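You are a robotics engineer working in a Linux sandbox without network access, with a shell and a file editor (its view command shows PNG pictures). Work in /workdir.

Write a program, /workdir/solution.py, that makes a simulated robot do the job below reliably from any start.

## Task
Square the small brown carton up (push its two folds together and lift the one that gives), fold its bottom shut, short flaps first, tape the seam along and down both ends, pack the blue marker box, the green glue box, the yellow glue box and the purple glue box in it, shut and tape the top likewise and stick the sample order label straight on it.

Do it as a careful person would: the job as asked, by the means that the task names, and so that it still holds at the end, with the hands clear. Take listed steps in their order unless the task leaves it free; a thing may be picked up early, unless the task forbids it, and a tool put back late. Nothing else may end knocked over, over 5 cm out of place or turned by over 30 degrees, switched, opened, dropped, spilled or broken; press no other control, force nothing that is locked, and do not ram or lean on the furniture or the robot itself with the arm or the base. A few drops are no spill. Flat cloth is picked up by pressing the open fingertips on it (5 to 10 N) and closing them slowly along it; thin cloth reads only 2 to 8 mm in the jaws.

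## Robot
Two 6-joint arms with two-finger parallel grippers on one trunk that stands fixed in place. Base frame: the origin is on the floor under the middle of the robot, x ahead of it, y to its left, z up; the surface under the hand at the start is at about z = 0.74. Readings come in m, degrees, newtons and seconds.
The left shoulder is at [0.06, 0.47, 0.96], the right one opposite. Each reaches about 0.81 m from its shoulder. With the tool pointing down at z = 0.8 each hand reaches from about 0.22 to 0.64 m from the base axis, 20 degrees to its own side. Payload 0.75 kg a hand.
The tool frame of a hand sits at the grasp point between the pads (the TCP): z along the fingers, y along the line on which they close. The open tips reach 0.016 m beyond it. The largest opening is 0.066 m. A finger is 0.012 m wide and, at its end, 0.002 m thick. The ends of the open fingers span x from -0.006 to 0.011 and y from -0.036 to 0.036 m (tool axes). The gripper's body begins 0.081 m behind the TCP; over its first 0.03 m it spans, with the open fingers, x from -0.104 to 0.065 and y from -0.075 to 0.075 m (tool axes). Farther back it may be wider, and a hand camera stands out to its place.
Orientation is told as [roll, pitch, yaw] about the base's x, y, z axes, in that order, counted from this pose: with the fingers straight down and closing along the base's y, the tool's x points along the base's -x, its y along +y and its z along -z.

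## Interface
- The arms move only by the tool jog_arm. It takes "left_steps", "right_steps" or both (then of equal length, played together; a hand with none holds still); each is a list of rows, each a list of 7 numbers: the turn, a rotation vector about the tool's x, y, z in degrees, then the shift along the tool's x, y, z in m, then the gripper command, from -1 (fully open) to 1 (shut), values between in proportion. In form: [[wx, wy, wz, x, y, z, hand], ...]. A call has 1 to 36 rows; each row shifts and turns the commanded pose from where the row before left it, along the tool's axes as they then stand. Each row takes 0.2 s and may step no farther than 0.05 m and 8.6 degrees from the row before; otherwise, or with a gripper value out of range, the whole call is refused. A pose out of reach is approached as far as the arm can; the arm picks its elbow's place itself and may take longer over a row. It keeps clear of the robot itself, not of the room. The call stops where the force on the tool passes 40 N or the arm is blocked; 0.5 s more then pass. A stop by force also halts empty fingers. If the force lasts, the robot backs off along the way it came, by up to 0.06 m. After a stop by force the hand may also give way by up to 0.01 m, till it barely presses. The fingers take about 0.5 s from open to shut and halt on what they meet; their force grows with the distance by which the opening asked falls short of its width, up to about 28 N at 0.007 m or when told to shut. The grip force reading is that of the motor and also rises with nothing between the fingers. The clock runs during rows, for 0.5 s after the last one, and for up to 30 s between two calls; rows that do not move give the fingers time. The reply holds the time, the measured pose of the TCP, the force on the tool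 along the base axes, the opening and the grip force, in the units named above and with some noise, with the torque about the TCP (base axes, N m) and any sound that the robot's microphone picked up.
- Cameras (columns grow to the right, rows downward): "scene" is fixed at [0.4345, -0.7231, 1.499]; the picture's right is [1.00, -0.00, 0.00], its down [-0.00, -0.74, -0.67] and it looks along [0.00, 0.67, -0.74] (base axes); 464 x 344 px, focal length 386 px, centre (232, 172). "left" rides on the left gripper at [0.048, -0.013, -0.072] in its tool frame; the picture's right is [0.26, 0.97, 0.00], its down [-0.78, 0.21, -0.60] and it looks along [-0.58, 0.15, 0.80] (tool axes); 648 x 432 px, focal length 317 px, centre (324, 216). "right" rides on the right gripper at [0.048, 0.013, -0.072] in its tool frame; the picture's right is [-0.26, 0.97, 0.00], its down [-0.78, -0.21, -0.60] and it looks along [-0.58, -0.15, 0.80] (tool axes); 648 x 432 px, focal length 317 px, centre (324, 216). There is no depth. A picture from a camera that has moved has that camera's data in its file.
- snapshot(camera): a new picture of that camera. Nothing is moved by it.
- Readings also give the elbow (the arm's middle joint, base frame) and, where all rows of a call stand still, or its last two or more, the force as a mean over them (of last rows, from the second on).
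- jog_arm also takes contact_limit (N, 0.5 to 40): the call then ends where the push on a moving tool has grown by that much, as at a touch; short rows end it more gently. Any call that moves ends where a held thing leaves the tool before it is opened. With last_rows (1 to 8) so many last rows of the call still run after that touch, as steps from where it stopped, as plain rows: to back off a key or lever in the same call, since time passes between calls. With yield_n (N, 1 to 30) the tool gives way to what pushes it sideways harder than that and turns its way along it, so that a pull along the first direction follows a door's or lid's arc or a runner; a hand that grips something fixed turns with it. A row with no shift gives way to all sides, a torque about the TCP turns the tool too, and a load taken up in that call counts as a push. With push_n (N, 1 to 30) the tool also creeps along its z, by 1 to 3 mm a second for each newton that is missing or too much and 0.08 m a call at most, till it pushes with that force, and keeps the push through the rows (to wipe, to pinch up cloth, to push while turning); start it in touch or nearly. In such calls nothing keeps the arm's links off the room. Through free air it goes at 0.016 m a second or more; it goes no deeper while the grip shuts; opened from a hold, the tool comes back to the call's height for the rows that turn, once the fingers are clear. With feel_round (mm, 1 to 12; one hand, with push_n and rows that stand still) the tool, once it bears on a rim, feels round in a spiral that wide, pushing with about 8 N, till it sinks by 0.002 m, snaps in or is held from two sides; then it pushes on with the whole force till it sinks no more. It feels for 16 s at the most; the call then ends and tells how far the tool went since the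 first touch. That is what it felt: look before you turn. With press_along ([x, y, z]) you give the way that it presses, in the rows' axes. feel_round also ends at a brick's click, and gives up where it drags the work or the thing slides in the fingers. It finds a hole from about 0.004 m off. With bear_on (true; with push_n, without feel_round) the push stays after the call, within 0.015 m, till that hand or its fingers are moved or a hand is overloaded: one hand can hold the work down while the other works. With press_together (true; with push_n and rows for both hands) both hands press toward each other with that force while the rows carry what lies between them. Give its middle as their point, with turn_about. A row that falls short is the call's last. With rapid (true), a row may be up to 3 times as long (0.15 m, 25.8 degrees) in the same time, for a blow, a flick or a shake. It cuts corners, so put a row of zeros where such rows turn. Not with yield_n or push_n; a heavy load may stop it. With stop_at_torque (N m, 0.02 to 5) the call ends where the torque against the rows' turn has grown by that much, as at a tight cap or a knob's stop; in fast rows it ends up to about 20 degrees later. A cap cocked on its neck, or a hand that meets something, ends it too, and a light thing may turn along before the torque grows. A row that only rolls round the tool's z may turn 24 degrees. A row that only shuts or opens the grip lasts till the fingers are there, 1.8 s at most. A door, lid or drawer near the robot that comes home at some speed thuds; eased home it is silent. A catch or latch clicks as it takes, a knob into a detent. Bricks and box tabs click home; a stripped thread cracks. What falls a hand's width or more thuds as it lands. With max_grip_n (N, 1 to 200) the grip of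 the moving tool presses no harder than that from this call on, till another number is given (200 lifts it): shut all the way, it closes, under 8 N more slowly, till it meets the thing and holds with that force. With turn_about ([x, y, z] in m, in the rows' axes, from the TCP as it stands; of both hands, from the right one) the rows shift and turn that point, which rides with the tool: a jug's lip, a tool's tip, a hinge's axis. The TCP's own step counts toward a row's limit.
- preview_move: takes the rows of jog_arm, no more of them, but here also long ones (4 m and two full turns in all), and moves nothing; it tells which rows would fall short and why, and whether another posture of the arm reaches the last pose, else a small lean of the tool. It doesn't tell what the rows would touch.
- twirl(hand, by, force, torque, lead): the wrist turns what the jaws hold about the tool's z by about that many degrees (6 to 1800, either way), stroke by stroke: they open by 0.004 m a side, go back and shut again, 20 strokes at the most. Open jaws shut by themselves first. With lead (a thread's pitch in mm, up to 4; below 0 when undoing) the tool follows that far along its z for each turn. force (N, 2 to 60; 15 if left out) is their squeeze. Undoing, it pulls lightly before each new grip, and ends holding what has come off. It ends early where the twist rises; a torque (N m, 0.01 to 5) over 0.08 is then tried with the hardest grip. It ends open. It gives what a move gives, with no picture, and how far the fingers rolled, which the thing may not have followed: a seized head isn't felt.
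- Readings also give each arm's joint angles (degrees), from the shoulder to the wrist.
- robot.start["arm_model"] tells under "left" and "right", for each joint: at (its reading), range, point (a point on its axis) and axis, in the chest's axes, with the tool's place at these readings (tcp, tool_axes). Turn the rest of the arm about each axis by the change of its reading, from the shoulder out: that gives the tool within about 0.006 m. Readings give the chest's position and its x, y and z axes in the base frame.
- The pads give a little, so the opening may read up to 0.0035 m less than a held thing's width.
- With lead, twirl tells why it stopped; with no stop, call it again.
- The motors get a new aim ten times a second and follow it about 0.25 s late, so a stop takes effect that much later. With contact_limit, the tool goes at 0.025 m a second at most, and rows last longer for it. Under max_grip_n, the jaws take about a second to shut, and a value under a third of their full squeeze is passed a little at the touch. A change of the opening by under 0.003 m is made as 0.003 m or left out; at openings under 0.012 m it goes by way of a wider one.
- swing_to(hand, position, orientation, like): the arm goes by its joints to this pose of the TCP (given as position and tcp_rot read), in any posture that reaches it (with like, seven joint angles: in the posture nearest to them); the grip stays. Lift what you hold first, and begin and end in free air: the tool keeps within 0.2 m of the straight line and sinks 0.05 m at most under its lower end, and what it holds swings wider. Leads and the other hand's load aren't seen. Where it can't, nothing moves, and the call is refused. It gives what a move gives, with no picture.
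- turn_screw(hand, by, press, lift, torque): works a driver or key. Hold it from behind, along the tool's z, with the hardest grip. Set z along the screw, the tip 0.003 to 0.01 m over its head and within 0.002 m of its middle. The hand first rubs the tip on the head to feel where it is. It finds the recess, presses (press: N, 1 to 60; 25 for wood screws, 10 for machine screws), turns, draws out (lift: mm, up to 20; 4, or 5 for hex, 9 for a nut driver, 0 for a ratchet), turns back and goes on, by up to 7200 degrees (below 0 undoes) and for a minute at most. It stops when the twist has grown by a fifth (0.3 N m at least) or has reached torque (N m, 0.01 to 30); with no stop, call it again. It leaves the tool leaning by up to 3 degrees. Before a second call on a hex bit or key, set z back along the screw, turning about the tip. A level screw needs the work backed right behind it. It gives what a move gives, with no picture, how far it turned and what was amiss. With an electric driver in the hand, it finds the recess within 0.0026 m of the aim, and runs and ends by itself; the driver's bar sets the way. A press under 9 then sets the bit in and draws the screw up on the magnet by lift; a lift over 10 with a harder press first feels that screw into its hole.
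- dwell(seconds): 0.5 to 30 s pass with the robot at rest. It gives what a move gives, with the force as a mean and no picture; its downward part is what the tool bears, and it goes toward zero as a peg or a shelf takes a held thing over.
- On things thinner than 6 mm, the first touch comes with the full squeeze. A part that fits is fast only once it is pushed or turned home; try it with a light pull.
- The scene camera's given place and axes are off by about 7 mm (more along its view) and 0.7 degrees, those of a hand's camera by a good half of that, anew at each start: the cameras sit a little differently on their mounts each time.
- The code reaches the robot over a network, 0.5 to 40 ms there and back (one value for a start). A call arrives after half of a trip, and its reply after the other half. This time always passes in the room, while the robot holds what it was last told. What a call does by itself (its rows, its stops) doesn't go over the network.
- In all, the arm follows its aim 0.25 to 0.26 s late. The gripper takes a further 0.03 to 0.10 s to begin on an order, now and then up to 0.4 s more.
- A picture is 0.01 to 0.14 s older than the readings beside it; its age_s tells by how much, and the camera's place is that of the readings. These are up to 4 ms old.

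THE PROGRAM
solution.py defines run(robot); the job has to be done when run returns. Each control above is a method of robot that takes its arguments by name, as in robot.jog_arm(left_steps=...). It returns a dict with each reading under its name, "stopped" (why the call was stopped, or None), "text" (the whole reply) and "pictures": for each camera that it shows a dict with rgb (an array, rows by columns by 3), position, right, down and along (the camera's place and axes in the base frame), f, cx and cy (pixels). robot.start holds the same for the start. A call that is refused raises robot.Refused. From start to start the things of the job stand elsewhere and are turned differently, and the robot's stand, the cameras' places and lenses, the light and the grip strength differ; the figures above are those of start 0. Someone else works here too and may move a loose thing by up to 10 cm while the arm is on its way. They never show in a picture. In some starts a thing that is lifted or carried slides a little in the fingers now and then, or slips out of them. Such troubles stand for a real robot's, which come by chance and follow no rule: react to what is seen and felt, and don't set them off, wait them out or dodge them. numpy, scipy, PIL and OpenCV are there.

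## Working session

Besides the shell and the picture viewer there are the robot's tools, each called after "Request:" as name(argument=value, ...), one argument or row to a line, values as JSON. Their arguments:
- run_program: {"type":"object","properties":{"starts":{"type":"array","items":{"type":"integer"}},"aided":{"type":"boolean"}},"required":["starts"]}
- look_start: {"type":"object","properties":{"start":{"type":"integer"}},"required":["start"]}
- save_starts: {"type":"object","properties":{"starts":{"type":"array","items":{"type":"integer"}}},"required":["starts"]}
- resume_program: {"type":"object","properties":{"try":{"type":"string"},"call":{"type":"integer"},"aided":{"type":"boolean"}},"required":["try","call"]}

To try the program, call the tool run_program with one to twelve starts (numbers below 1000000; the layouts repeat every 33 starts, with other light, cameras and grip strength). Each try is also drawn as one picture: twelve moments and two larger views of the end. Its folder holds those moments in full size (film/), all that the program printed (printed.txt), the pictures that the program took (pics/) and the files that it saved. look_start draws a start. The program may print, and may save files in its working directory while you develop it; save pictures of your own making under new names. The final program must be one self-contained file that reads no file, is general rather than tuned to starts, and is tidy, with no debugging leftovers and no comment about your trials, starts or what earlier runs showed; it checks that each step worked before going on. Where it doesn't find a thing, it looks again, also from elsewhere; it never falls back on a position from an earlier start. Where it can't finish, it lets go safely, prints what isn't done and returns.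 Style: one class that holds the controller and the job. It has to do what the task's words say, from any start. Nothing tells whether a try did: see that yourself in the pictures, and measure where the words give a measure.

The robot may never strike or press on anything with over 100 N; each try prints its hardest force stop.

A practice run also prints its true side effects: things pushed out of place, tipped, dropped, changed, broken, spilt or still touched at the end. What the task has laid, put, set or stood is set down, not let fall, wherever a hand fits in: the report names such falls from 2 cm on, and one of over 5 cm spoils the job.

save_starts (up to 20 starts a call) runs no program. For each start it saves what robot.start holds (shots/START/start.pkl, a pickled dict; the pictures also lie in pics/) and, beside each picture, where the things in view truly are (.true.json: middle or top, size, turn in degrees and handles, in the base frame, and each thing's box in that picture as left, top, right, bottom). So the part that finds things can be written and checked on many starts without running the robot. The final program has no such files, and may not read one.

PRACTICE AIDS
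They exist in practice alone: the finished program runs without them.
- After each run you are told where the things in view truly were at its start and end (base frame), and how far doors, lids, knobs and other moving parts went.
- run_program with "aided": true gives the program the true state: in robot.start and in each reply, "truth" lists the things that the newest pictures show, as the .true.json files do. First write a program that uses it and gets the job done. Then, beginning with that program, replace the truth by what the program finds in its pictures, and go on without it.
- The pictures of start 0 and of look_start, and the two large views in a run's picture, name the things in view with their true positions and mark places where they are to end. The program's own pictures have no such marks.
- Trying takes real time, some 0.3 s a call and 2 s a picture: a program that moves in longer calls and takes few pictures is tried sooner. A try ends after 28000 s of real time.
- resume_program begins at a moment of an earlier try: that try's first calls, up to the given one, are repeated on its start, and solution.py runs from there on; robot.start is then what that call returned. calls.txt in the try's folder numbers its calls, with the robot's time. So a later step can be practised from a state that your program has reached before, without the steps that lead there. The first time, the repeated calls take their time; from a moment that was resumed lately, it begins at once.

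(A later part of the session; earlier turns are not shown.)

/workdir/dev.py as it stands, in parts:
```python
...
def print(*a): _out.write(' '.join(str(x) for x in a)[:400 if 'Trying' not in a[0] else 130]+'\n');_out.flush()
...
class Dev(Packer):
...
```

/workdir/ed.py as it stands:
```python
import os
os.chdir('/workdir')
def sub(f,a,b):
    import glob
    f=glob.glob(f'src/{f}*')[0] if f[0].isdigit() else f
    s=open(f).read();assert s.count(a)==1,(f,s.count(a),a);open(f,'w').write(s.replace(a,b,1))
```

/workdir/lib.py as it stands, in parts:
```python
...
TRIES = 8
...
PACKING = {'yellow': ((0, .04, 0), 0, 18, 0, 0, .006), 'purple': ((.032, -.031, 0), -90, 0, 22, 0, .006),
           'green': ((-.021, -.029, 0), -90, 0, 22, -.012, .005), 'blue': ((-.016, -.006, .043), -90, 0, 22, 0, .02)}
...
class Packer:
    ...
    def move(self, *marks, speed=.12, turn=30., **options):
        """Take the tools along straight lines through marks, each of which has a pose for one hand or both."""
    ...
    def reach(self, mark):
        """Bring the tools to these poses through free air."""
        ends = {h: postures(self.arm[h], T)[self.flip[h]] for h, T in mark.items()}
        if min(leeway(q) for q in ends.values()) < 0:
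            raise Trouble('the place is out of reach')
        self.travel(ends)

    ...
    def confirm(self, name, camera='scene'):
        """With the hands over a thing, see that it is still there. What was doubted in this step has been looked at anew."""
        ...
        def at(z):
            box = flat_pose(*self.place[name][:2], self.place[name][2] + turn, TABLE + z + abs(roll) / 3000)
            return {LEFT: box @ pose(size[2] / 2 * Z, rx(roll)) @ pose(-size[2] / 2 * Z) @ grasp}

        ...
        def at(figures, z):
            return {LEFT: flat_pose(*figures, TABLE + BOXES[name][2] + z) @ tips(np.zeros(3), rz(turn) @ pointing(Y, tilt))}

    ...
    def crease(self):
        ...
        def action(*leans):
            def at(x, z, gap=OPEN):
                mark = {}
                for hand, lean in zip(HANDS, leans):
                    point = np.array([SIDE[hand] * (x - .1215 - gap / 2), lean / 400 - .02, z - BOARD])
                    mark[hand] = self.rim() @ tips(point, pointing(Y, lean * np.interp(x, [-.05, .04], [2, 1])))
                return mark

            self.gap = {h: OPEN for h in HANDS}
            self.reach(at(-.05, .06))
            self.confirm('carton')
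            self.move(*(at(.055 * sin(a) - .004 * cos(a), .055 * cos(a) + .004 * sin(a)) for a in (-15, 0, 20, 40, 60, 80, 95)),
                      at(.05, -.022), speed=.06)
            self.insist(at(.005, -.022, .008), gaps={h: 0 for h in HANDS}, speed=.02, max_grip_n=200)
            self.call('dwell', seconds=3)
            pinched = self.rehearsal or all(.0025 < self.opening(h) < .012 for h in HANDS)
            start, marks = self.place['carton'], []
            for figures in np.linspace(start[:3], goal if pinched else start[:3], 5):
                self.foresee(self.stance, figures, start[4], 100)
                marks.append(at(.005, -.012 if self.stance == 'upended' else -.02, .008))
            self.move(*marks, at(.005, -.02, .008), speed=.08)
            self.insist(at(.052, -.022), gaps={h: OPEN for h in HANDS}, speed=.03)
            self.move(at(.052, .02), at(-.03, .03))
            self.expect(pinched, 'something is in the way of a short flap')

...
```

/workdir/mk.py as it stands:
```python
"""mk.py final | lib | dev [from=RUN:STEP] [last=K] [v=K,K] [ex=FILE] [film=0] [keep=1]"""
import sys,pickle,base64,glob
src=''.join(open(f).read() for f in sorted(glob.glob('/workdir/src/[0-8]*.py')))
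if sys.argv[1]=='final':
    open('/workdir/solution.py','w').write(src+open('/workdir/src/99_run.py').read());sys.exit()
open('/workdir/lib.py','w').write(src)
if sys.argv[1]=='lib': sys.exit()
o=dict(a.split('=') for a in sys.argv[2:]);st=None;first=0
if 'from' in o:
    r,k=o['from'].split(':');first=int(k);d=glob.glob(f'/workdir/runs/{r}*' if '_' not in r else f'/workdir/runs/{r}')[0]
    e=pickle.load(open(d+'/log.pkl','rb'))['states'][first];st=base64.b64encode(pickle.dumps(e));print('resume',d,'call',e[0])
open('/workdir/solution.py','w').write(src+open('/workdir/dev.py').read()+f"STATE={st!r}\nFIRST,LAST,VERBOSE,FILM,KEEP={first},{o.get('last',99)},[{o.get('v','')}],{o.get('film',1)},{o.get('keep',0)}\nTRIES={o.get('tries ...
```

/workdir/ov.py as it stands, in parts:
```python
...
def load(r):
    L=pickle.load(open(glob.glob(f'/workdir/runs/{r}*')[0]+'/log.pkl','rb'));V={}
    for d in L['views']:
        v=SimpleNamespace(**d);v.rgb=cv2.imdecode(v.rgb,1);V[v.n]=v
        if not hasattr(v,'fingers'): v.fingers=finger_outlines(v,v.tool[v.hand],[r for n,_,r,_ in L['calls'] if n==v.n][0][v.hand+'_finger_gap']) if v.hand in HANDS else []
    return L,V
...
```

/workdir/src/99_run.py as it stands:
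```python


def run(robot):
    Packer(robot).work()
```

```bash
cd /workdir && sed -n '/== 10/,/== 14/p' runs/097_start115/out.txt | cut -c1-170 | head -40; sed -n '/== 10/,/== 11/p' runs/097_start116/out.txt | cut -c1-170 | head -40; ls ex | tr '\n' ' '; cat cl.py
```

```text
== 10 pack the yellow box n261 t486
  do pick [0, 0, 0] [0]
  conf 264 yellow (-2,1,0) 95 0
  conf 266 yellow (-1,0,0) 127 1
  inspect 270 (-1,1,0,0,-1,0) 0.99 139 doubt (7,4,8,5,10,4)
  do lower [0, 0] [0]
  inspect 272 (0,0,1,0,0,0) 0.99 104 doubt (7,4,10,5,14,4)
  conf 273 carton (-1,-1,-1) 58 2
  do shove [0, 0] [0]
  conf 285 carton (-1,0,0) 123 0
  inside y(-1,59,27,0,2)
[286] end B(337,-53,792) y154 t90 BB90 BT-21 FT-20 LT-20 LW88 RB95 RT-20 
== 11 pack the purple box n286 t530
  do pick [180, 22, 0] [0]
  conf 288 purple (1,1,0) 68 0
  conf 291 purple (1,1,0) 106 0
  inspect 295 (-2,0,-1,0,-1,0) 0.99 93 doubt (7,5,9,5,10,5)
  do lower [0, 0] [0]
  inspect 297 (0,0,0,0,0,0) 0.99 89 doubt (7,5,11,5,14,5)
  conf 298 carton (1,2,-1) 60 7
  conf 307 carton (-1,-3,0) 126 0
  inside y(-1,59,25,0,3) p(27,-28,21,-89,8)
[308] end B(335,-57,792) y154 t90 BB90 BT-21 FT-20 LT-20 LW88 RB94 RT-20 
== 12 pack the green box n308 t569
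  do pick [180, 22, -10] [0]
  conf 310 green (1,1,0) 66 0
  conf 314 green (1,0,0) 100 0
  inspect 318 (0,-1,3,0,-2,0) 0.96 64 doubt (12,6,19,5,26,5)
  do lower [0, 0] [0]
  inspect 320 (0,0,1,0,1,0) 0.99 80 doubt (11,5,14,5,19,5)
  conf 321 carton (0,2,-1) 63 2
  conf 327 carton (8,-9,0) 92 0
  inside y(-1,59,21,0,0) p(30,-29,21,-90,7) g(-28,-29,28,-80,7)
[328] end B(342,-65,792) y154 t90 BB90 BT-21 FT-20 LT-20 LW88 RB90 RT-20 
== 13 pack the blue box n328 t613
  do pick [0, 22, 0] [0]
  conf 330 blue (-2,0,0) 72 0
  conf 335 blue (-2,0,0) 104 0
  inspect 339 (-1,1,1,0,-1,0) 0.96 115 doubt (33,4,18,5,9,4)
  do lower [0, 0] [0]
== 10 pack the yellow box n247 t481
  do pick [0, 0, -10] [0]
  conf 250 yellow (1,0,0) 102 0
  conf 255 yellow (0,0,0) 137 0
  inspect 259 (0,-1,4,0,1,0) 0.96 118 doubt (8,4,8,5,11,4)
  do lower [0, 0] [0]
  inspect 261 (1,0,0,0,-1,0) 0.28 24 doubt (9,8,22,5,30,5)
  conf 262 carton (1,1,0) 103 12
  do shove [0, 0] [0]
  conf 275 carton (1,4,0) 120 0
  inside y(0,58,32,0,3)
Trying to pack the yellow box: the arms cannot get at it
  see 286 carton  (380,28,-26,91,-14,-20,-22,-21) moved(2,0,-1) err(-1,-3,0) 0.97 305
  do shove [0, 0] [0]
  conf 294 carton (0,3,0) 127 7
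  inside y(-1,58,32,0,3)
[295] end B(346,-45,792) y154 t90 BB90 BT-22 FT-20 LT-19 LW88 RB98 RT-20 
== 11 pack the purple box n295 t563
_.py a1.py a10.py a11.py a12.py a2.py a3.py a4.py a5.py a6.py a7.py a8.py a9.py b1.py b2.py c1.py c2.py c3.py c4.py c5.py c6.py c7.py c8.py c9.py cal.py d1.py d2.py d3.py d4.py d5.py d6.py d7.py d8.py e1.py e2.py e3.py g1.py g2.py g3.py g4.py gc.py h.py look.py nd.py q1.py q2.py s1.py x.py """cl.py RUN a-b [x y yaw]: calls with finger positions in a frame"""
import sys,glob,pickle,lib
from lib import *
def I(v): return '('+','.join('%4d'%round(x) for x in v)+')'
def F(v): return '('+','.join('%6.1f'%x for x in v)+')'
d=glob.glob(f'runs/{sys.argv[1]}*')[0];L=pickle.load(open(d+'/log.pkl','rb'));a,b=map(int,sys.argv[2].split('-'))
c=Packer.__new__(Packer);vars(c).update(pickle.loads(L['states'][max(L['states'])][1]))
V={v['n']:v for v in L['views']};T=pose()
for n,name,rep,goal in L['calls']:
    if n in V and 'carton' in V[n]['place'] and n<=b:
        f=V[n]['place']['carton'];T=flat_pose(*f[:3])@pose((LENGTH - WIDTH * cos(f[3])) / 2 * X*(V[n]['stance'] in('flat','lying')))
    if not a<=n<=b or name=='snapshot': continue
    c.reply=rep;c.goal=goal;W=inverse(T);o=f'{n} {name[:5]}'
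    for h,p in (LEFT,(0,0,TIP)),(RIGHT,(-.006,0,TIP)):
        o+=f' {h[0]}{F(carry(W@c.tool(h),p)*1e3)} goal{I(carry(W@c.target(h),p)*1e3)} F{I(W[:3,:3]@rep[h+"_ft_force"])}'
    print(o,'STOP' if rep.get('stopped') else '')
```

```bash
cd /workdir && cat > ex/j1.py <<'E'
_ex=Dev.expect
def _e(s,good,t):
    if 'in the way' in t and not s.rehearsal: print('  ignored',good);return
    return _ex(s,good,t)
Dev.expect=_e
E
python3 mk.py dev from=097_start120:14 last=15 v=15 ex=ex/j1.py tries=1; cat ex/nd.py | head -20; cat o.sh
```

```text
resume /workdir/runs/097_start120 call 376
PACKING['yellow']=((.025, .04, 0), 0, 18, 0, 0, .006)
PACKING['purple']=((.05, -.031, 0), -90, 0, 22, 0, .006)
cd /workdir; tail -n +${1:-1} $(ls -d runs/[0-9]*|tail -1)/out.txt | grep -v '^ *[~^]*$' | cut -c1-${2:-190}
```

Request:
resume_program(
  try="097_start120",
  call=376,
  aided=true,
)

```text
start 120: the program ran to its end; ended at 718 s after 17 calls; force stops 1, the hardest at 40 N; side effects: none; picture: runs/098_start120/film.png
truly, at the start (base frame, m): small brown carton middle [0.38, -0.025, 0.742], turned -90.0 degrees; blue marker box middle [0.554, 0.145, 0.76], turned -157.0 degrees; small brown carton inside top [0.335, -0.025, 0.828], turned -90.0 degrees; green glue box middle [0.468, 0.357, 0.761], turned 169.0 degrees; yellow glue box middle [0.288, 0.213, 0.754], turned 124.0 degrees; purple glue box middle [0.284, 0.333, 0.754], turned 168.0 degrees; sample order label middle [0.475, -0.41, 0.815], turned -90.0 degrees; small brown carton left wall middle [0.38, 0.01, 0.749], turned to 2.0 degrees (shut 90.0, open 0.0); small brown carton front bottom flap middle [0.286, -0.025, 0.742], turned to 0.0 degrees (shut 90.0, open 0.0);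 small brown carton left bottom flap middle [0.29, 0.01, 0.749], turned to 0.0 degrees (shut 90.0, open 0.0); small brown carton back wall middle [0.38, -0.195, 0.752], turned to 178.0 degrees (shut 90.0, open 0.0); small brown carton back bottom flap middle [0.286, -0.195, 0.752], turned to 0.0 degrees (shut 90.0, open 0.0); small brown carton front top flap middle [0.474, -0.025, 0.742], turned to 0.0 degrees (shut 90.0, open 0.0); small brown carton left top flap middle [0.47, 0.01, 0.749], turned to 0.0 degrees (shut 90.0, open 0.0); small brown carton back top flap middle [0.474, -0.195, 0.752], turned to 0.0 degrees (shut 90.0, open 0.0); label feeder middle [0.501, -0.41, 0.777], turned -90.0 degrees
truly, at the end (base frame, m): small brown carton middle [0.379, -0.069, 0.792], turned 152.0 degrees; blue marker box middle [0.401, 0.008, 0.806], turned 62.0 degrees; small brown carton inside top [0.42, 0.008, 0.748], turned 152.0 degrees; green glue box middle [0.391, -0.011, 0.765], turned -116.0 degrees; yellow glue box middle [0.447, 0.059, 0.761], turned 152.0 degrees; purple glue box middle [0.435, -0.034, 0.761], turned -116.0 degrees; sample order label middle [0.475, -0.41, 0.815], turned -90.0 degrees; label feeder middle [0.501, -0.41, 0.777], turned -90.0 degrees; small brown carton back top flap middle [0.462, 0.1, 0.884], turned to -20.2 degrees (shut 90.0, open 0.0); blue tape gun middle [0.425, -0.548, 0.769], turned 0.0 degrees; small brown carton front top flap middle [0.372, -0.083, 0.883], turned to -20.9 degrees (shut 90.0, open 0.0); small brown carton right top flap middle [0.323, 0.058, 0.879], turned to 21.5 degrees (shut 90.0, open 0.0)
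truly, parts that move: small brown carton left wall turns from 90 (shut) to 0 (open) degrees: 2 at the start, 2 to 134.9 on the way, 88.1 at the end; small brown carton front bottom flap turns from 90 (shut) to 0 (open) degrees: 0 at the start, 0 to 90.7 on the way, 90.2 at the end; small brown carton left bottom flap turns from 90 (shut) to 0 (open) degrees: 0 at the start, 0 to 172 on the way, 90 at the end; small brown carton back wall turns from 90 (shut) to 0 (open) degrees: 178 at the start, 45.1 to 178 on the way, 91.9 at the end; small brown carton back bottom flap turns from 90 (shut) to 0 (open) degrees: 0 at the start, 0 to 90.6 on the way, 90.2 at the end; small brown carton front top flap turns from 90 (shut) to 0 (open) degrees: 0 at the start, -41.7 to 3.4 on the way, -20.9 at the end; small brown carton left top flap turns from 90 (shut) to 0 (open) degrees: 0 at the start, -39.3 to 78.7 on the way, 41.4 at the end; small brown carton back top flap turns from 90 (shut) to 0 (open) degrees: 0 at the start, -40.9 to 2 on the way, -20.2 at the end
```

```bash
cd /workdir && ./o.sh
```

```text
== 14 fold the short top flaps n376 t687
  do action [0, 18] [0, 0]
  conf 379 carton (6,0,-1) 109 4
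STOP 380 stopped in row 17 (left hand): the force on the tool passed its limit at 40 N (the readings are from after the
Trying to fold the short top flaps: stopped in row 17 (left hand): the force on the tool passed its limit at 40 N (the readings ar
[389] end B(379,-69,792) y152 t90 BB90 BT-20 FT-21 LB90 LT41 LW88 RT22 
Not done: fold the short top flaps; fold the long top flaps; tape the top; put the gun back; stick the label on; rub the label down; take the hands away
time 717.6 calls 393
```

```bash
cd /workdir && python3 cl.py 098 376-384; cat film.py | head -30; grep -n '"\?38[01]\b' runs/098_start120/calls.txt | cut -c1-300; ls runs/098_start120/film runs/098_start120/pics | head -30
```

```text
377 jog_a l( 188.2, 102.0, 905.0) goal( 192, 105, 899) F(  -3,   1,  11) r( 392.9,-401.5,1133.2) goal( 397,-398,1129) F(   1,   0,   0) 
378 jog_a l( 187.7, 102.6, 903.9) goal( 192, 105, 899) F(  -5,   1,  12) r( 578.6, -41.7, 904.9) goal( 578, -39, 903) F(  -7,  -6,   1) 
380 jog_a l( -74.3, -23.8, 146.4) goal(-104, -20,  77) F(  -2,  -1,  -3) r( 104.2,  32.0, 111.2) goal( 105,  31,  79) F(   1,   0,   3) STOP
381 jog_a l( -72.6, -23.6, 148.6) goal( -75, -24, 146) F(  -1,  -1,  -2) r( 104.5,  32.0, 112.5) goal( 104,  32, 110) F(  -1,   1,   3) 
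382 jog_a l( -72.0, -23.6, 149.2) goal( -75, -24, 146) F(  -1,  -1,  -2) r( 104.6,  32.1, 113.3) goal( 104,  32, 110) F(   0,   0,   3) 
383 jog_a l( -71.3, -23.2, 193.0) goal( -77, -23, 181) F(   0,   0,  -2) r( 104.7,  32.1, 113.7) goal( 104,  32, 110) F(   1,   0,   2) 
384 jog_a l( -73.1, -22.0, 233.5) goal( -77, -23, 221) F(   1,  -1,  -2) r( 104.9,  32.1, 114.2) goal( 104,  32, 110) F(   1,   1,   2) 
"""film.py RUN [steps|a-b calls] [cols scale]: montage of the scene pictures;  views.py-like with 'v' prefix"""
import sys,pickle,glob,cv2,numpy as np
d=sorted(glob.glob(f'/workdir/runs/{sys.argv[1]}*' if '_' not in sys.argv[1] else f'/workdir/runs/{sys.argv[1]}'))[0];L=pickle.load(open(d+'/log.pkl','rb'))
sel=sys.argv[2] if len(sys.argv)>2 else '0-9999';hand=sel[0]=='v';sel=sel.lstrip('v')
F=[(v['n'],v['step'],v['rgb']) for v in L['views']] if hand else L['film']
if '-' in sel: a,b=map(int,sel.split('-'));F=[f for f in F if a<=f[0]<=b]
else: F=[f for f in F if f[0] in eval(f'[{sel}]')]
cols=int(sys.argv[3]) if len(sys.argv)>3 else 4;sc=float(sys.argv[4]) if len(sys.argv)>4 else .7
ims=[]
for n,k,b in F:
    im=cv2.resize(cv2.imdecode(b,1)[:,:,::-1],None,fx=sc,fy=sc,interpolation=cv2.INTER_AREA);cv2.putText(im,f'{n} s{k}',(3,14),0,.5,(0,255,255),1,cv2.LINE_AA);ims.append(im)
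ims+=[ims[0]*0]*(-len(ims)%cols)
cv2.imwrite('/workdir/v/a.png',np.vstack([np.hstack(ims[i:i+cols]) for i in range(0,len(ims),cols)]))
380:380 697.0 s jog_arm
381:381 698.7 s jog_arm
runs/098_start120/film:
00_0s.png
01_28s.png
02_77s.png
03_105s.png
04_149s.png
05_187s.png
06_265s.png
07_332s.png
08_464s.png
09_575s.png
10_693s.png
11_718s.png

runs/098_start120/pics:
424_scene.json
424_scene.png
427_scene.json
427_scene.png
437_scene.json
437_scene.png
```

```bash
cd /workdir && python3 - <<'E'
import pickle,numpy as np
np.set_printoptions(precision=3,suppress=True,linewidth=200)
for r in '098_start120','097_start120':
    L=pickle.load(open(f'runs/{r}/log.pkl','rb'))
    for n,name,rep,goal in L['calls']:
        if 376<=n<=381 and name!='snapshot': print(r[:3],n,name,rep['time'],rep['left_position'],rep['left_joint angles'],goal['left'],rep['left_elbow'],rep['stopped'])
E
python3 - <<'E'
import cv2,numpy as np
a=[cv2.imread('/workdir/runs/098_start120/film/'+f) for f in ('10_693s.png','11_718s.png')]
print(a[0].shape);cv2.imwrite('/workdir/v/a.png',np.hstack(a))
E
```

```text
098 377 jog_arm 690.0 [0.189, 0.1004, 0.9194] [71.1, 10.6, 0.0, 104.1, -0.7, 63.9, 134.1] [ 70.629  11.124 104.391  -1.209  63.729 134.584] [0.097, 0.3631, 1.244] None
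098 378 jog_arm 693.1 [0.1884, 0.101, 0.9183] [71.2, 10.6, 0.0, 104.2, -0.7, 63.8, 134.1] [ 70.629  11.124 104.391  -1.209  63.729 134.584] [0.097, 0.362, 1.244] None
098 380 jog_arm 697.0 [0.3047, 0.0415, 0.9011] [61.2, 25.3, 0.0, 85.7, -2.6, 60.1, 124.6] [ 62.243  31.409  89.325  -1.236  58.486 126.225] [0.1479, 0.3099, 1.206] stopped in row 17 (left hand): the force on the tool passed its limit at 40 N (the readings are from after the stop); the commanded pose is now the measured one
098 381 jog_arm 698.7 [0.3062, 0.0409, 0.9033] [61.1, 25.2, 0.0, 85.4, -2.7, 60.1, 124.5] [ 61.2  25.3  85.7  -2.6  60.1 124.6] [0.1482, 0.3111, 1.2059] None
097 377 jog_arm 689.9 [0.193, 0.1032, 0.9133] [70.5, 11.3, 0.0, 104.3, -1.0, 63.7, 134.2] [ 70.629  11.124 104.391  -1.209  63.729 134.584] [0.0991, 0.3602, 1.2429] None
097 378 jog_arm 693.0 [0.1929, 0.1037, 0.9124] [70.6, 11.3, 0.0, 104.5, -1.0, 63.6, 134.2] [ 70.629  11.124 104.391  -1.209  63.729 134.584] [0.0992, 0.3589, 1.2421] None
097 380 jog_arm 697.2 [0.285, 0.0561, 0.8463] [62.1, 29.8, 0.0, 89.2, -1.6, 58.8, 126.1] [ 62.243  31.409  89.325  -1.236  58.486 126.225] [0.154, 0.2929, 1.191] None
097 381 jog_arm 699.0 [0.2756, 0.0608, 0.8505] [62.9, 27.2, 0.0, 92.8, -1.9, 56.4, 127.5] [ 63.382  29.263  93.16   -1.237  56.8   127.371] [0.1471, 0.3012, 1.2] None
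(400, 640, 3)
```

View /workdir/v/a.png

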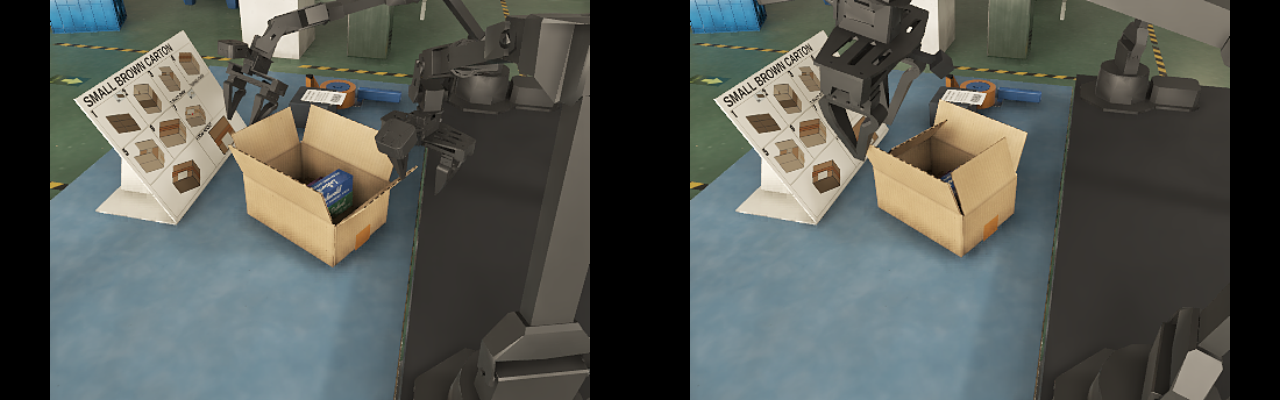

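```bash
cd /workdir && python3 - <<'E'
from ed import *
sub('50', """            self.reach(at(-.05, .06))
            self.confirm('carton')
            self.move(*(at(""", """            self.reach(at(-.05, .1))
            self.confirm('carton')
            self.move(at(-.05, .06), *(at(""")
E
cat >> ex/j1.py <<'E'
PACKING['purple']=((.075, -.027, 0), -90, 0, 22, 0, .006)
PACKING['green']=((0., -.027, 0), -90, 0, 22, 0, .005)
PACKING['blue']=((0., -.006, .04), -90, 0, 22, 0, .02)
def _li(s,n):
    if s.rehearsal: return
    s.tries,t=TRIES,s.tries
    try: _LI(s,n)
    finally: s.tries=t
_LI=Dev.look_inside;Dev.look_inside=_li
E
python3 mk.py dev from=097_start120:11 last=15 v=15 ex=ex/j1.py tries=1
```

```text
resume /workdir/runs/097_start120 call 315
```

Request:
resume_program(
  try="097_start120",
  call=315,
  aided=true,
)

```text
start 120: the program ran to its end; ended at 622 s after 29 calls; force stops 0; side effects: none; picture: runs/099_start120/film.png
truly, at the start (base frame, m): small brown carton middle [0.38, -0.025, 0.742], turned -90.0 degrees; blue marker box middle [0.554, 0.145, 0.76], turned -157.0 degrees; small brown carton inside top [0.335, -0.025, 0.828], turned -90.0 degrees; green glue box middle [0.468, 0.357, 0.761], turned 169.0 degrees; yellow glue box middle [0.288, 0.213, 0.754], turned 124.0 degrees; purple glue box middle [0.284, 0.333, 0.754], turned 168.0 degrees; sample order label middle [0.475, -0.41, 0.815], turned -90.0 degrees; small brown carton left wall middle [0.38, 0.01, 0.749], turned to 2.0 degrees (shut 90.0, open 0.0); small brown carton front bottom flap middle [0.286, -0.025, 0.742], turned to 0.0 degrees (shut 90.0, open 0.0); small brown carton left bottom flap middle [0.29, 0.01, 0.749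], turned to 0.0 degrees (shut 90.0, open 0.0); small brown carton back wall middle [0.38, -0.195, 0.752], turned to 178.0 degrees (shut 90.0, open 0.0); small brown carton back bottom flap middle [0.286, -0.195, 0.752], turned to 0.0 degrees (shut 90.0, open 0.0); small brown carton front top flap middle [0.474, -0.025, 0.742], turned to 0.0 degrees (shut 90.0, open 0.0); small brown carton left top flap middle [0.47, 0.01, 0.749], turned to 0.0 degrees (shut 90.0, open 0.0); small brown carton back top flap middle [0.474, -0.195, 0.752], turned to 0.0 degrees (shut 90.0, open 0.0); label feeder middle [0.501, -0.41, 0.777], turned -90.0 degrees
truly, at the end (base frame, m): small brown carton middle [0.373, -0.064, 0.792], turned 154.0 degrees; blue marker box middle [0.481, 0.442, 0.76], turned 90.0 degrees; small brown carton inside top [0.41, 0.014, 0.748], turned 154.0 degrees; green glue box middle [0.297, 0.481, 0.761], turned 179.0 degrees; yellow glue box middle [0.437, 0.067, 0.762], turned 154.0 degrees; purple glue box middle [0.442, -0.032, 0.761], turned -116.0 degrees; sample order label middle [0.475, -0.41, 0.815], turned -90.0 degrees; label feeder middle [0.501, -0.41, 0.777], turned -90.0 degrees; small brown carton back top flap middle [0.449, 0.108, 0.884], turned to -20.2 degrees (shut 90.0, open 0.0); blue tape gun middle [0.425, -0.548, 0.769], turned 0.0 degrees; small brown carton front top flap middle [0.366, -0.078, 0.883], turned to -20.9 degrees (shut 90.0, open 0.0); small brown carton right top flap middle [0.284, 0.074, 0.88], turned to -19.9 degrees (shut 90.0, open 0.0)
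truly, parts that move: small brown carton left wall turns from 90 (shut) to 0 (open) degrees: 2 at the start, 2 to 134.9 on the way, 88.1 at the end; small brown carton front bottom flap turns from 90 (shut) to 0 (open) degrees: 0 at the start, 0 to 90.7 on the way, 90.3 at the end; small brown carton left bottom flap turns from 90 (shut) to 0 (open) degrees: 0 at the start, 0 to 172 on the way, 90 at the end; small brown carton back wall turns from 90 (shut) to 0 (open) degrees: 178 at the start, 45.1 to 178 on the way, 91.9 at the end; small brown carton back bottom flap turns from 90 (shut) to 0 (open) degrees: 0 at the start, 0 to 90.6 on the way, 90.3 at the end; small brown carton front top flap turns from 90 (shut) to 0 (open) degrees: 0 at the start, -41.7 to 3.4 on the way, -20.9 at the end; small brown carton left top flap turns from 90 (shut) to 0 (open) degrees: 0 at the start, -39.3 to 0 on the way, -19.5 at the end; small brown carton back top flap turns from 90 (shut) to 0 (open) degrees: 0 at the start, -40.9 to 2 on the way, -20.2 at the end
```

```bash
cd /workdir && ./o.sh | grep -v 'conf\|inspect'
```

```text
== 11 pack the purple box n315 t566
  do pick [180, 22, 0] [0]
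  do lower [3, 0] [0]
  inside y(3,59,22,0,0) p(51,-28,21,-90,0)
Trying to pack the purple box: the carton is not where it was
[342] end B(373,-64,792) y154 t90 BB90 BT-20 FT-21 LT-20 LW88 RB90 RT-20 
Not done: pack the purple box; pack the green box; pack the blue box; fold the short top flaps; fold the long top flaps; tape the top; put the gun back; stick the label on; rub the label dow
time 622.2 calls 344
```

```bash
cd /workdir && sed -i 's/((.075, -.027/((.05, -.027/; s/((0., -.027, 0)/((-.008, -.027, 0)/; s/((0., -.006, .04)/((-.006, -.006, .04)/' ex/j1.py && python3 mk.py dev from=097_start120:11 last=15 v=15 ex=ex/j1.py tries=2
```

```text
resume /workdir/runs/097_start120 call 315
```

Request:
resume_program(
  try="097_start120",
  call=315,
  aided=true,
)

```text
start 120: the program ran to its end; ended at 787 s after 133 calls; force stops 0; side effects: none; picture: runs/100_start120/film.png
truly, at the start (base frame, m): small brown carton middle [0.38, -0.025, 0.742], turned -90.0 degrees; blue marker box middle [0.554, 0.145, 0.76], turned -157.0 degrees; small brown carton inside top [0.335, -0.025, 0.828], turned -90.0 degrees; green glue box middle [0.468, 0.357, 0.761], turned 169.0 degrees; yellow glue box middle [0.288, 0.213, 0.754], turned 124.0 degrees; purple glue box middle [0.284, 0.333, 0.754], turned 168.0 degrees; sample order label middle [0.475, -0.41, 0.815], turned -90.0 degrees; small brown carton left wall middle [0.38, 0.01, 0.749], turned to 2.0 degrees (shut 90.0, open 0.0); small brown carton front bottom flap middle [0.286, -0.025, 0.742], turned to 0.0 degrees (shut 90.0, open 0.0); small brown carton left bottom flap middle [0.29, 0.01, 0.749], turned to 0.0 degrees (shut 90.0, open 0.0); small brown carton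 back wall middle [0.38, -0.195, 0.752], turned to 178.0 degrees (shut 90.0, open 0.0); small brown carton back bottom flap middle [0.286, -0.195, 0.752], turned to 0.0 degrees (shut 90.0, open 0.0); small brown carton front top flap middle [0.474, -0.025, 0.742], turned to 0.0 degrees (shut 90.0, open 0.0); small brown carton left top flap middle [0.47, 0.01, 0.749], turned to 0.0 degrees (shut 90.0, open 0.0); small brown carton back top flap middle [0.474, -0.195, 0.752], turned to 0.0 degrees (shut 90.0, open 0.0); label feeder middle [0.501, -0.41, 0.777], turned -90.0 degrees
truly, at the end (base frame, m): small brown carton middle [0.425, 0.048, 0.792], turned 154.0 degrees; blue marker box middle [0.453, 0.12, 0.806], turned 63.0 degrees; purple glue box middle [0.498, 0.079, 0.761], turned -113.0 degrees; sample order label middle [0.475, -0.41, 0.815], turned -90.0 degrees; small brown carton back top flap middle [0.482, 0.177, 0.871], turned to 49.1 degrees (shut 90.0, open 0.0); label feeder middle [0.501, -0.41, 0.777], turned -90.0 degrees; small brown carton right top flap middle [0.39, 0.164, 0.83], turned to 102.8 degrees (shut 90.0, open 0.0); blue tape gun middle [0.425, -0.548, 0.769], turned 0.0 degrees; small brown carton right wall middle [0.351, 0.181, 0.792], turned to 87.7 degrees (shut 90.0, open 0.0); small brown carton back wall middle [0.496, 0.206, 0.792], turned to 92.3 degrees (shut 90.0, open 0.0); small brown carton front top flap middle [0.424, 0.046, 0.886], turned to -2.7 degrees (shut 90.0, open 0.0); small brown carton left top flap middle [0.531, 0.091, 0.843], turned to 85.4 degrees (shut 90.0, open 0.0)
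truly, parts that move: small brown carton left wall turns from 90 (shut) to 0 (open) degrees: 2 at the start, 2 to 88.1 on the way, 87.7 at the end; small brown carton front bottom flap turns from 90 (shut) to 0 (open) degrees: 0 at the start, 0 to 90.4 on the way, 90.2 at the end; small brown carton left bottom flap turns from 90 (shut) to 0 (open) degrees: 0 at the start, 0 to 91 on the way, 89.9 at the end; small brown carton back wall turns from 90 (shut) to 0 (open) degrees: 178 at the start, 91.9 to 178 on the way, 92.3 at the end; small brown carton back bottom flap turns from 90 (shut) to 0 (open) degrees: 0 at the start, 0 to 90.4 on the way, 90.2 at the end; small brown carton front top flap turns from 90 (shut) to 0 (open) degrees: 0 at the start, -20.9 to 0 on the way, -2.7 at the end; small brown carton left top flap turns from 90 (shut) to 0 (open) degrees: 0 at the start, -19.6 to 137.2 on the way, 85.4 at the end; small brown carton back top flap turns from 90 (shut) to 0 (open) degrees: 0 at the start, -20.2 to 85.7 on the way, 49.1 at the end
```

```bash
cd /workdir && ./o.sh | grep -v 'conf\|inspect'
```

```text
== 11 pack the purple box n315 t566
  do pick [180, 22, 0] [0]
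  do lower [0, 0] [0]
  inside y(4,58,22,0,0) p(46,-25,21,-89,0)
[339] end B(353,-52,792) y153 t90 BB90 BT-20 FT-21 LT-20 LW88 RB91 RT-20 
== 12 pack the green box n339 t610
  do pick [180, 22, -10] [0]
  do lower [0, 0] [0]
  inside y(4,58,22,0,0) p(55,-26,21,-87,0) g(-6,-30,25,-89,0)
[359] end B(353,-52,792) y153 t90 BB90 BT-20 FT-21 LT-20 LW88 RB90 RT-20 
== 13 pack the blue box n359 t652
  do pick [0, 22, 0] [0]
  do lower [0, 0] [0]
  inside y(4,58,21,0,0) p(55,-26,21,-87,0) g(-6,-30,25,-89,0) b(-3,-9,66,-90,0)
[379] end B(353,-52,792) y153 t90 BB90 BT-20 FB90 FT-21 LT-20 LW88 RB90 RT-20 
== 14 fold the short top flaps n379 t689
  do action [0, 18] [0, 0]
  ignored False
  see 392 carton  (396,23,-27,91,-20,100,-20,100) moved(5,-1,-1) err(0,-2,0) 0.97 340
[394] end B(358,-54,792) y153 t90 BB90 BT-20 FT-21 LB90 LT82 LW88 RB90 RT103 
== 15 fold the long top flaps n394 t716
  do action [44] [0, 0]
[399]  L(459,145,904) e(1,-1,-1) F(1,0,1) g66| R(334,-101,904) e(0,-2,-1) F(0,0,2) g66| B(358,-54,792) y153 t90 BB90 BT-20 FT-21 LB90 LT82 LW88 RB90 RT103 
[401]  L(415,57,855) e(1,-2,3) F(1,-1,4) g66| R(379,-16,854) e(1,-3,2) F(-4,-6,5) g66| B(396,-8,792) y153 t90 BB90 BT83 FT-4 LB90 LT89 LW88 RB90 RT103 
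[404]  L(430,84,942) e(2,-1,-8) F(0,0,-3) g66| R(364,-40,948) e(0,-1,-2) F(1,0,-3) g66| B(397,-7,792) y153 t90 BB90 BT45 FT-4 LB90 LT89 LW88 RB90 RT103 
  see 408 carton  (435,70,-26,90,-3,23,45,6) moved(39,47,1) err(2,-2,1) 0.86 267 0.21 79 upright 5
Trying to fold the long top flaps: the long flaps do not stay in
  see 415 carton  (434,71,-27,91,-4,44,45,26) moved(-1,1,-1) err(1,-1,0) 0.92 321
  do action [48] [0, 0]
[421]  L(491,180,914) e(1,-1,-1) F(1,0,2) g66| R(378,-39,916) e(-1,0,1) F(2,1,2) g66| B(397,-7,792) y153 t90 BT45 FT-4 LT89 LW88 RT103 
[423]  L(454,105,852) e(1,-2,1) F(-1,0,6) g66| R(417,33,852) e(1,-2,2) F(-3,-4,3) g66| B(425,47,792) y154 t90 BT86 FT-3 LT94 LW88 RT103 
[426]  L(468,133,944) e(2,-1,-6) F(0,1,-3) g66| R(402,6,946) e(0,-2,-4) F(0,0,-3) g66| B(425,48,792) y154 t90 BT49 FT-3 LT85 LW88 RT103 
  see 430 carton  (464,125,-26,90,-2,4,11,6) moved(30,54,0) err(4,-2,0) 0.81 254 0.23 60 upright 11
Trying to fold the long top flaps: the long flaps do not stay in
[435]  L(388,277,1118) e(3,0,-3) F(-5,2,-2) g66| B(425,48,792) y154 t90 BT49 FT-3 LB90 LT85 LW88 RT103 
[437]  L(388,277,1159) e(3,0,-3) F(-6,2,-5) g66| B(425,48,792) y154 t90 BT49 FT-3 LB90 LT85 LW88 RT103 
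[439]  L(388,278,1199) e(3,0,-2) F(-6,2,-5) g66| B(425,48,792) y154 t90 BT49 FT-3 LB90 LT85 LW88 RT103 
[441]  R(391,-142,1117) e(1,-2,0) F(-6,-4,-4) g66| B(425,48,792) y154 t90 BT49 FT-3 LT85 LW88 RT103 
[443]  R(391,-142,1156) e(1,-2,-1) F(-7,-4,-6) g66| B(425,48,792) y154 t90 BT49 FT-3 LT85 RT103 
[445]  R(392,-143,1197) e(2,-3,0) F(-7,-5,-7) g66| B(425,48,792) y154 t90 BT49 FT-3 LT85 RT103 
[446] end B(425,48,792) y154 t90 BT49 FT-3 LT85 RT103 
Not done: fold the long top flaps; tape the top; put the gun back; stick the label on; rub the label down; take the hands away
time 786.8 calls 448
```

```bash
cd /workdir && for d in runs/09[3-7]*; do echo "$d: $(grep -h 'heard\|== 6\|== 16' $d/out.txt | sed 's/heard: //; s/== \([0-9]*\) .*/|\1/; s/rip/r/g; s/, //g' | tr -s ' \n' ' ' | cut -c1-260)"; done; python3 cl.py 097_start113 474-490; python3 film.py 097_start113 v457-492 3 .6
```

```text
runs/093_start104: |16 394 r 395 r 398 r 399 rr 404 rrrr 408 r 409 r 411 snap 
runs/094_start107: |6 192 r 193 r 196 r 197 rr 202 rrrr 206 r 209 snap |16 403 r 404 r 407 r 408 rr 413 rrrr 416 r 417 r 419 snap 
runs/094_start108: |6 214 r 215 r 220 rr 225 rrrr 229 r 230 r 232 snap 
runs/094_start110: |6 305 r 306 r 310 rr 315 rrrr 320 rr 322 snap |16 535 r 536 r 540 r 541 rr 546 rrrr 550 r 551 r 553 snap 
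runs/094_start111: |6 185 r 186 r 187 r 190 rr 195 rrrr 200 r 201 r 203 snap 
runs/095_start108: 
runs/096_start108: 
runs/097_start113: |6 217 r 218 r 221 r 222 rr 227 rrrr 231 r 232 r 234 snap |16 465 r 466 r 469 r 470 rr 475 rrrr 480 r 481 r 488 snap 
runs/097_start115: |6 189 r 190 r 194 rr 199 rrrr 203 r 204 r 206 snap 
runs/097_start116: |6 176 r 177 r 181 rr 186 rrrr 190 r 193 snap |16 424 r 425 r 428 r 429 rr 434 rrrr 438 r 439 r 441 snap 
runs/097_start120: |6 213 r 214 r 217 r 218 rr 223 rrrr 228 r 230 snap 
474 jog_a l(  40.7,  64.0, 111.0) goal(  40,  65, 103) F(   2,   5,  22) r(  25.5,  17.3, 309.2) goal(  28,  18, 307) F(   0,   1,   2) 
475 jog_a l(  40.6,  64.0, 111.2) goal(  40,  65, 103) F(   0,   2,  24) r(-210.8,  18.9, 279.6) goal(-216,  18, 283) F(   5,  -4,   2) 
476 jog_a l(  40.5,  64.0, 111.2) goal(  40,  65, 103) F(  -1,   4,  23) r(-244.8,  21.7, 274.5) goal(-253,  18, 272) F(   8,  -5,  -2) 
477 jog_a l(  40.6,  64.0, 111.2) goal(  40,  65, 103) F(   0,   4,  21) r(-251.1,  18.6, 272.8) goal(-253,  18, 272) F(   4,   6,  -1) 
478 jog_a l(  40.5,  64.0, 111.2) goal(  40,  65, 103) F(   0,   4,  21) r(-258.3,  19.2, 253.9) goal(-261,  18, 248) F(   4,   1,   4) 
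479 jog_a l(  40.6,  64.0, 111.2) goal(  40,  65, 103) F(   0,   4,  21) r(-249.5,  19.5, 245.4) goal(-258,  18, 242) F(   0,   1,   4) 
480 jog_a l(  40.6,  64.0, 111.2) goal(  40,  65, 103) F(  -1,   3,  20) r(-251.2,  21.7, 229.1) goal(-263,  18, 217) F(  -1,   0,   9) 
481 jog_a l(  40.5,  64.0, 111.2) goal(  40,  65, 103) F(  -2,   4,  22) r(-261.5,  24.0, 251.6) goal(-270,  18, 236) F(   5,   1,   3) 
482 jog_a l(  40.5,  64.0, 111.2) goal(  40,  65, 103) F(  -1,   3,  20) r(-267.4, -40.5, 326.7) goal(-271, -42, 329) F(   1,   3,  -3) 
483 jog_a l(  40.6,  63.4, 111.5) goal(  40,  65, 103) F(  -9,   5,   9) r(-267.4, -41.0, 326.8) goal(-271, -42, 329) F(   0,   4,  -3) 
484 jog_a l(  40.9,  63.4, 111.6) goal(  40,  65, 103) F(  -9,   6,   8) r(-267.8, -41.2, 327.1) goal(-271, -42, 329) F(   1,   4,  -3) 
485 jog_a l(  38.5,  78.6, 124.9) goal(  40,  77, 133) F(   0,   0,  -3) r(-268.0, -41.5, 327.0) goal(-271, -42, 329) F(   0,   5,  -3) 
486 jog_a l(  40.5,  78.0, 167.3) goal(  40,  77, 173) F(  -2,   1,  -3) r(-268.1, -41.8, 327.2) goal(-271, -42, 329) F(   0,   4,  -3) 
487 jog_a l(  41.0,  77.9, 168.1) goal(  40,  77, 173) F(  -1,   1,  -4) r(-280.0, -55.0, 352.0) goal(-279, -55, 356) F(  -1,   2,  -7) 
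488 jog_a l(  41.7,  77.7, 171.5) goal(  40,  77, 173) F(   2,   0,  -2) r( 137.6,-320.2, 386.7) goal( 137,-322, 388) F(   1,   1,  -7) 
489 jog_a l(-111.5, 167.2, 325.5) goal(-113, 167, 325) F(   6,  -2,   2) r( 137.9,-320.4, 387.7) goal( 137,-322, 388) F(   2,   2,  -7) Traceback (most recent call last):
  File "/workdir/film.py", line 13, in <module>
    cv2.imwrite('/workdir/v/a.png',np.vstack([np.hstack(ims[i:i+cols]) for i in range(0,len(ims),cols)]))
                                              ~~~~~~~~~^^^^^^^^^^^^^^^
    return _nx.concatenate(arrs, 1, dtype=dtype, casting=casting)
           ~~~~~~~~~~~~~~~^^^^^^^^^^^^^^^^^^^^^^^^^^^^^^^^^^^^^^^
ValueError: all the input array dimensions except for the concatenation axis must match exactly, but along dimension 0, the array at index 0 has size 259 and the array at index 1 has size 206
```

```bash
cd /workdir && python3 - <<'E'
import pickle,cv2,numpy as np
L=pickle.load(open('runs/097_start113/log.pkl','rb'))
V=[v for v in L['views'] if 457<=v['n']<=495]
print([(v['n'],v['hand']) for v in V])
ims=[cv2.resize(cv2.imdecode(v['rgb'],1)[:,:,::-1],(560,380)) for v in V][:6]
ims+=[ims[0]*0]*(6-len(ims))
cv2.imwrite('v/a.png',np.vstack([np.hstack(ims[:3]),np.hstack(ims[3:])]))
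E
```

```text
[(457, 'left'), (458, 'scene'), (490, 'left'), (492, 'left'), (493, 'scene')]
```

View /workdir/v/a.png

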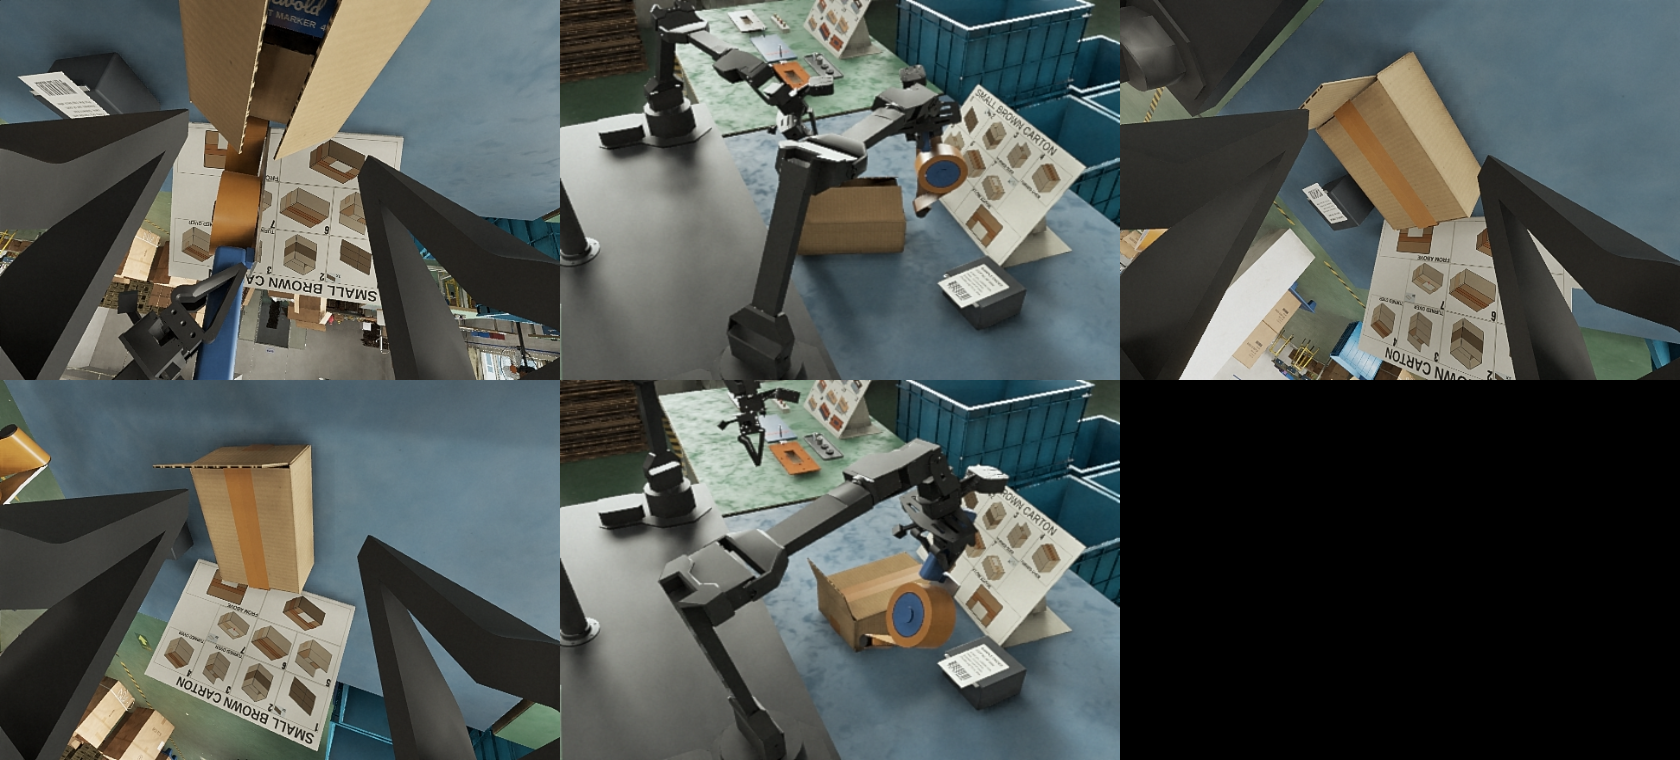

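```bash
cd /workdir && sed -n '/== 13/,/== 15/p' runs/097_start113/out.txt | cut -c1-170 | grep -v inspect; python3 cl.py 097_start113 395-412 | cut -c1-150; python3 - <<'E'
import pickle,glob
for d in sorted(glob.glob('runs/09[3-7]*')):
    L=pickle.load(open(d+'/log.pkl','rb'));S=L['states']
    for k in 4,14:
        if k in S:
            a=S[k][0];b=S[k+1][0] if k+1 in S else 9999
            print(d[5:],k,[(n,round(r['left_finger_gap']*1e3,1),round(r['right_finger_gap']*1e3,1)) for n,name,r,g in L['calls'] if a<n<b and name=='dwell'])
E
```

```text
== 13 pack the blue box n382 t707
  do pick [0, 22, 0] [0]
  conf 384 blue (0,1,1) 40 27
  conf 386 blue (0,1,1) 58 44
  do lower [0, 0] [0]
  conf 393 carton (-4,1,-1) 49 0
  conf 399 carton (0,0,0) 103 0
  inside y(2,59,21,0,0) p(34,-28,21,-89,7) g(-22,-29,27,-88,6) b(-14,-7,67,-89,6)
[400] end B(355,-52,792) y154 t90 BB90 BT-23 FB90 FT-19 LT-20 LW89 RB90 RT-20 
== 14 fold the short top flaps n400 t743
  do action [0, 18] [0, 0]
  conf 403 carton (-5,2,-2) 53 9
  see 413 carton  (344,-38,-22,90,-17,100,-23,100) moved(-26,12,-2) err(-5,-1,1) 0.91 252
[415] end B(317,-118,792) y157 t90 BT-23 FB90 FT-19 LT104 LW89 RB90 RT-4 
== 15 fold the long top flaps n415 t772
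395 jog_a l( -15.8, -14.6,  70.2) goal( -16, -12,  70) F(   1,   0,   1) r( 181.8,-385.0, 390.3) goal( 183,-382, 388) F(   0,   1,   0) 
396 jog_a l( -16.1, -14.9,  69.6) goal( -16, -12,  70) F(   2,  -1,   2) r( 181.8,-385.0, 390.3) goal( 183,-382, 388) F(   1,   0,   0) 
397 jog_a l( -13.8,  13.0, 242.5) goal( -13,  13, 246) F(   0,  -1,  -2) r( 181.8,-385.0, 390.4) goal( 183,-382, 388) F(   0,   0,   0) 
398 jog_a l( -22.6,  27.4, 330.7) goal( -25,  27, 332) F(   1,   0,  -3) r( 181.8,-385.0, 390.4) goal( 183,-382, 388) F(   0,   0,   0) 
401 jog_a l(-199.9, -23.3, 160.9) goal(-205, -21, 159) F(   4,  -3,   5) r( 181.8,-385.0, 390.4) goal( 183,-382, 388) F(  -1,   1,   0) 
402 jog_a l(-200.7, -23.0, 160.0) goal(-205, -21, 159) F(   3,  -2,   4) r( 204.3,  29.5, 164.0) goal( 204,  30, 163) F(  -4,  -7,  -1) 
404 jog_a l(-101.4, -24.6,  96.7) goal(-105, -20,  77) F(  -2,   0,  29) r( 108.1,  33.1,  89.5) goal( 104,  31,  79) F(   2,   1,   8) 
405 jog_a l(-113.7, -28.7,  96.3) goal(-120, -20,  77) F(   5,  -7,  13) r( 126.7,  31.2,  84.8) goal( 121,  30,  80) F(   3,   5,   0) 
406 dwell l(-114.0, -28.6,  96.3) goal(-120, -20,  77) F(   5,  -8,  13) r( 126.6,  30.9,  84.8) goal( 121,  30,  80) F(   2,   1,   0) 
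407 jog_a l( -99.2,-106.9,  96.5) goal(-103,-106,  79) F(  -8,  11,  16) r( 136.8, -32.2,  84.9) goal( 133, -34,  82) F(   4,   5,   0) 
408 jog_a l( -77.5,-105.2,  96.3) goal( -85,-105,  77) F(  -5,   6,  13) r( 114.8, -34.0,  78.3) goal( 115, -36,  79) F(  -2,  -6,   0) 
409 jog_a l(-165.4,-112.2, 126.3) goal(-167,-112, 129) F(   7,  -7,  -2) r( 196.8, -28.3, 132.2) goal( 196, -29, 132) F(  -4,  -4,   1) 
410 jog_a l(-113.5,  83.3, 332.9) goal(-112,  83, 333) F(   7,  -1,   2) r( 198.0, -27.7, 132.5) goal( 196, -29, 132) F(  -2,  -2,   1) 
411 jog_a l(-114.0,  83.8, 333.1) goal(-112,  83, 333) F(   6,  -1,   2) r(  51.7,-265.6, 337.9) goal(  52,-265, 337) F(   3,   4,   1) 
093_start104 14 [(352, 5.6, 5.0)]
094_start107 4 [(149, 4.6, 4.8)]
094_start107 14 [(359, 5.0, 4.6)]
094_start108 4 [(146, 4.6, 5.3)]
094_start110 4 [(259, 5.3, 4.8)]
094_start110 14 [(472, 5.5, 5.3)]
094_start111 4 [(138, 4.9, 4.9)]
094_start111 14 [(353, 4.9, 0.0)]
095_start108 14 [(487, 4.9, 20.6)]
097_start113 4 [(171, 5.1, 5.9)]
097_start113 14 [(406, 3.1, 5.1)]
097_start115 4 [(146, 7.3, 5.1)]
097_start115 14 [(390, 32.1, 5.4), (411, 34.3, 6.2), (432, 36.7, 7.3)]
097_start116 4 [(132, 4.9, 5.2)]
097_start116 14 [(379, 5.0, 5.2)]
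097_start120 4 [(166, 5.3, 6.5)]
097_start120 14 [(382, 29.0, 22.5), (403, 6.1, 26.0), (424, 6.1, 24.8)]
```

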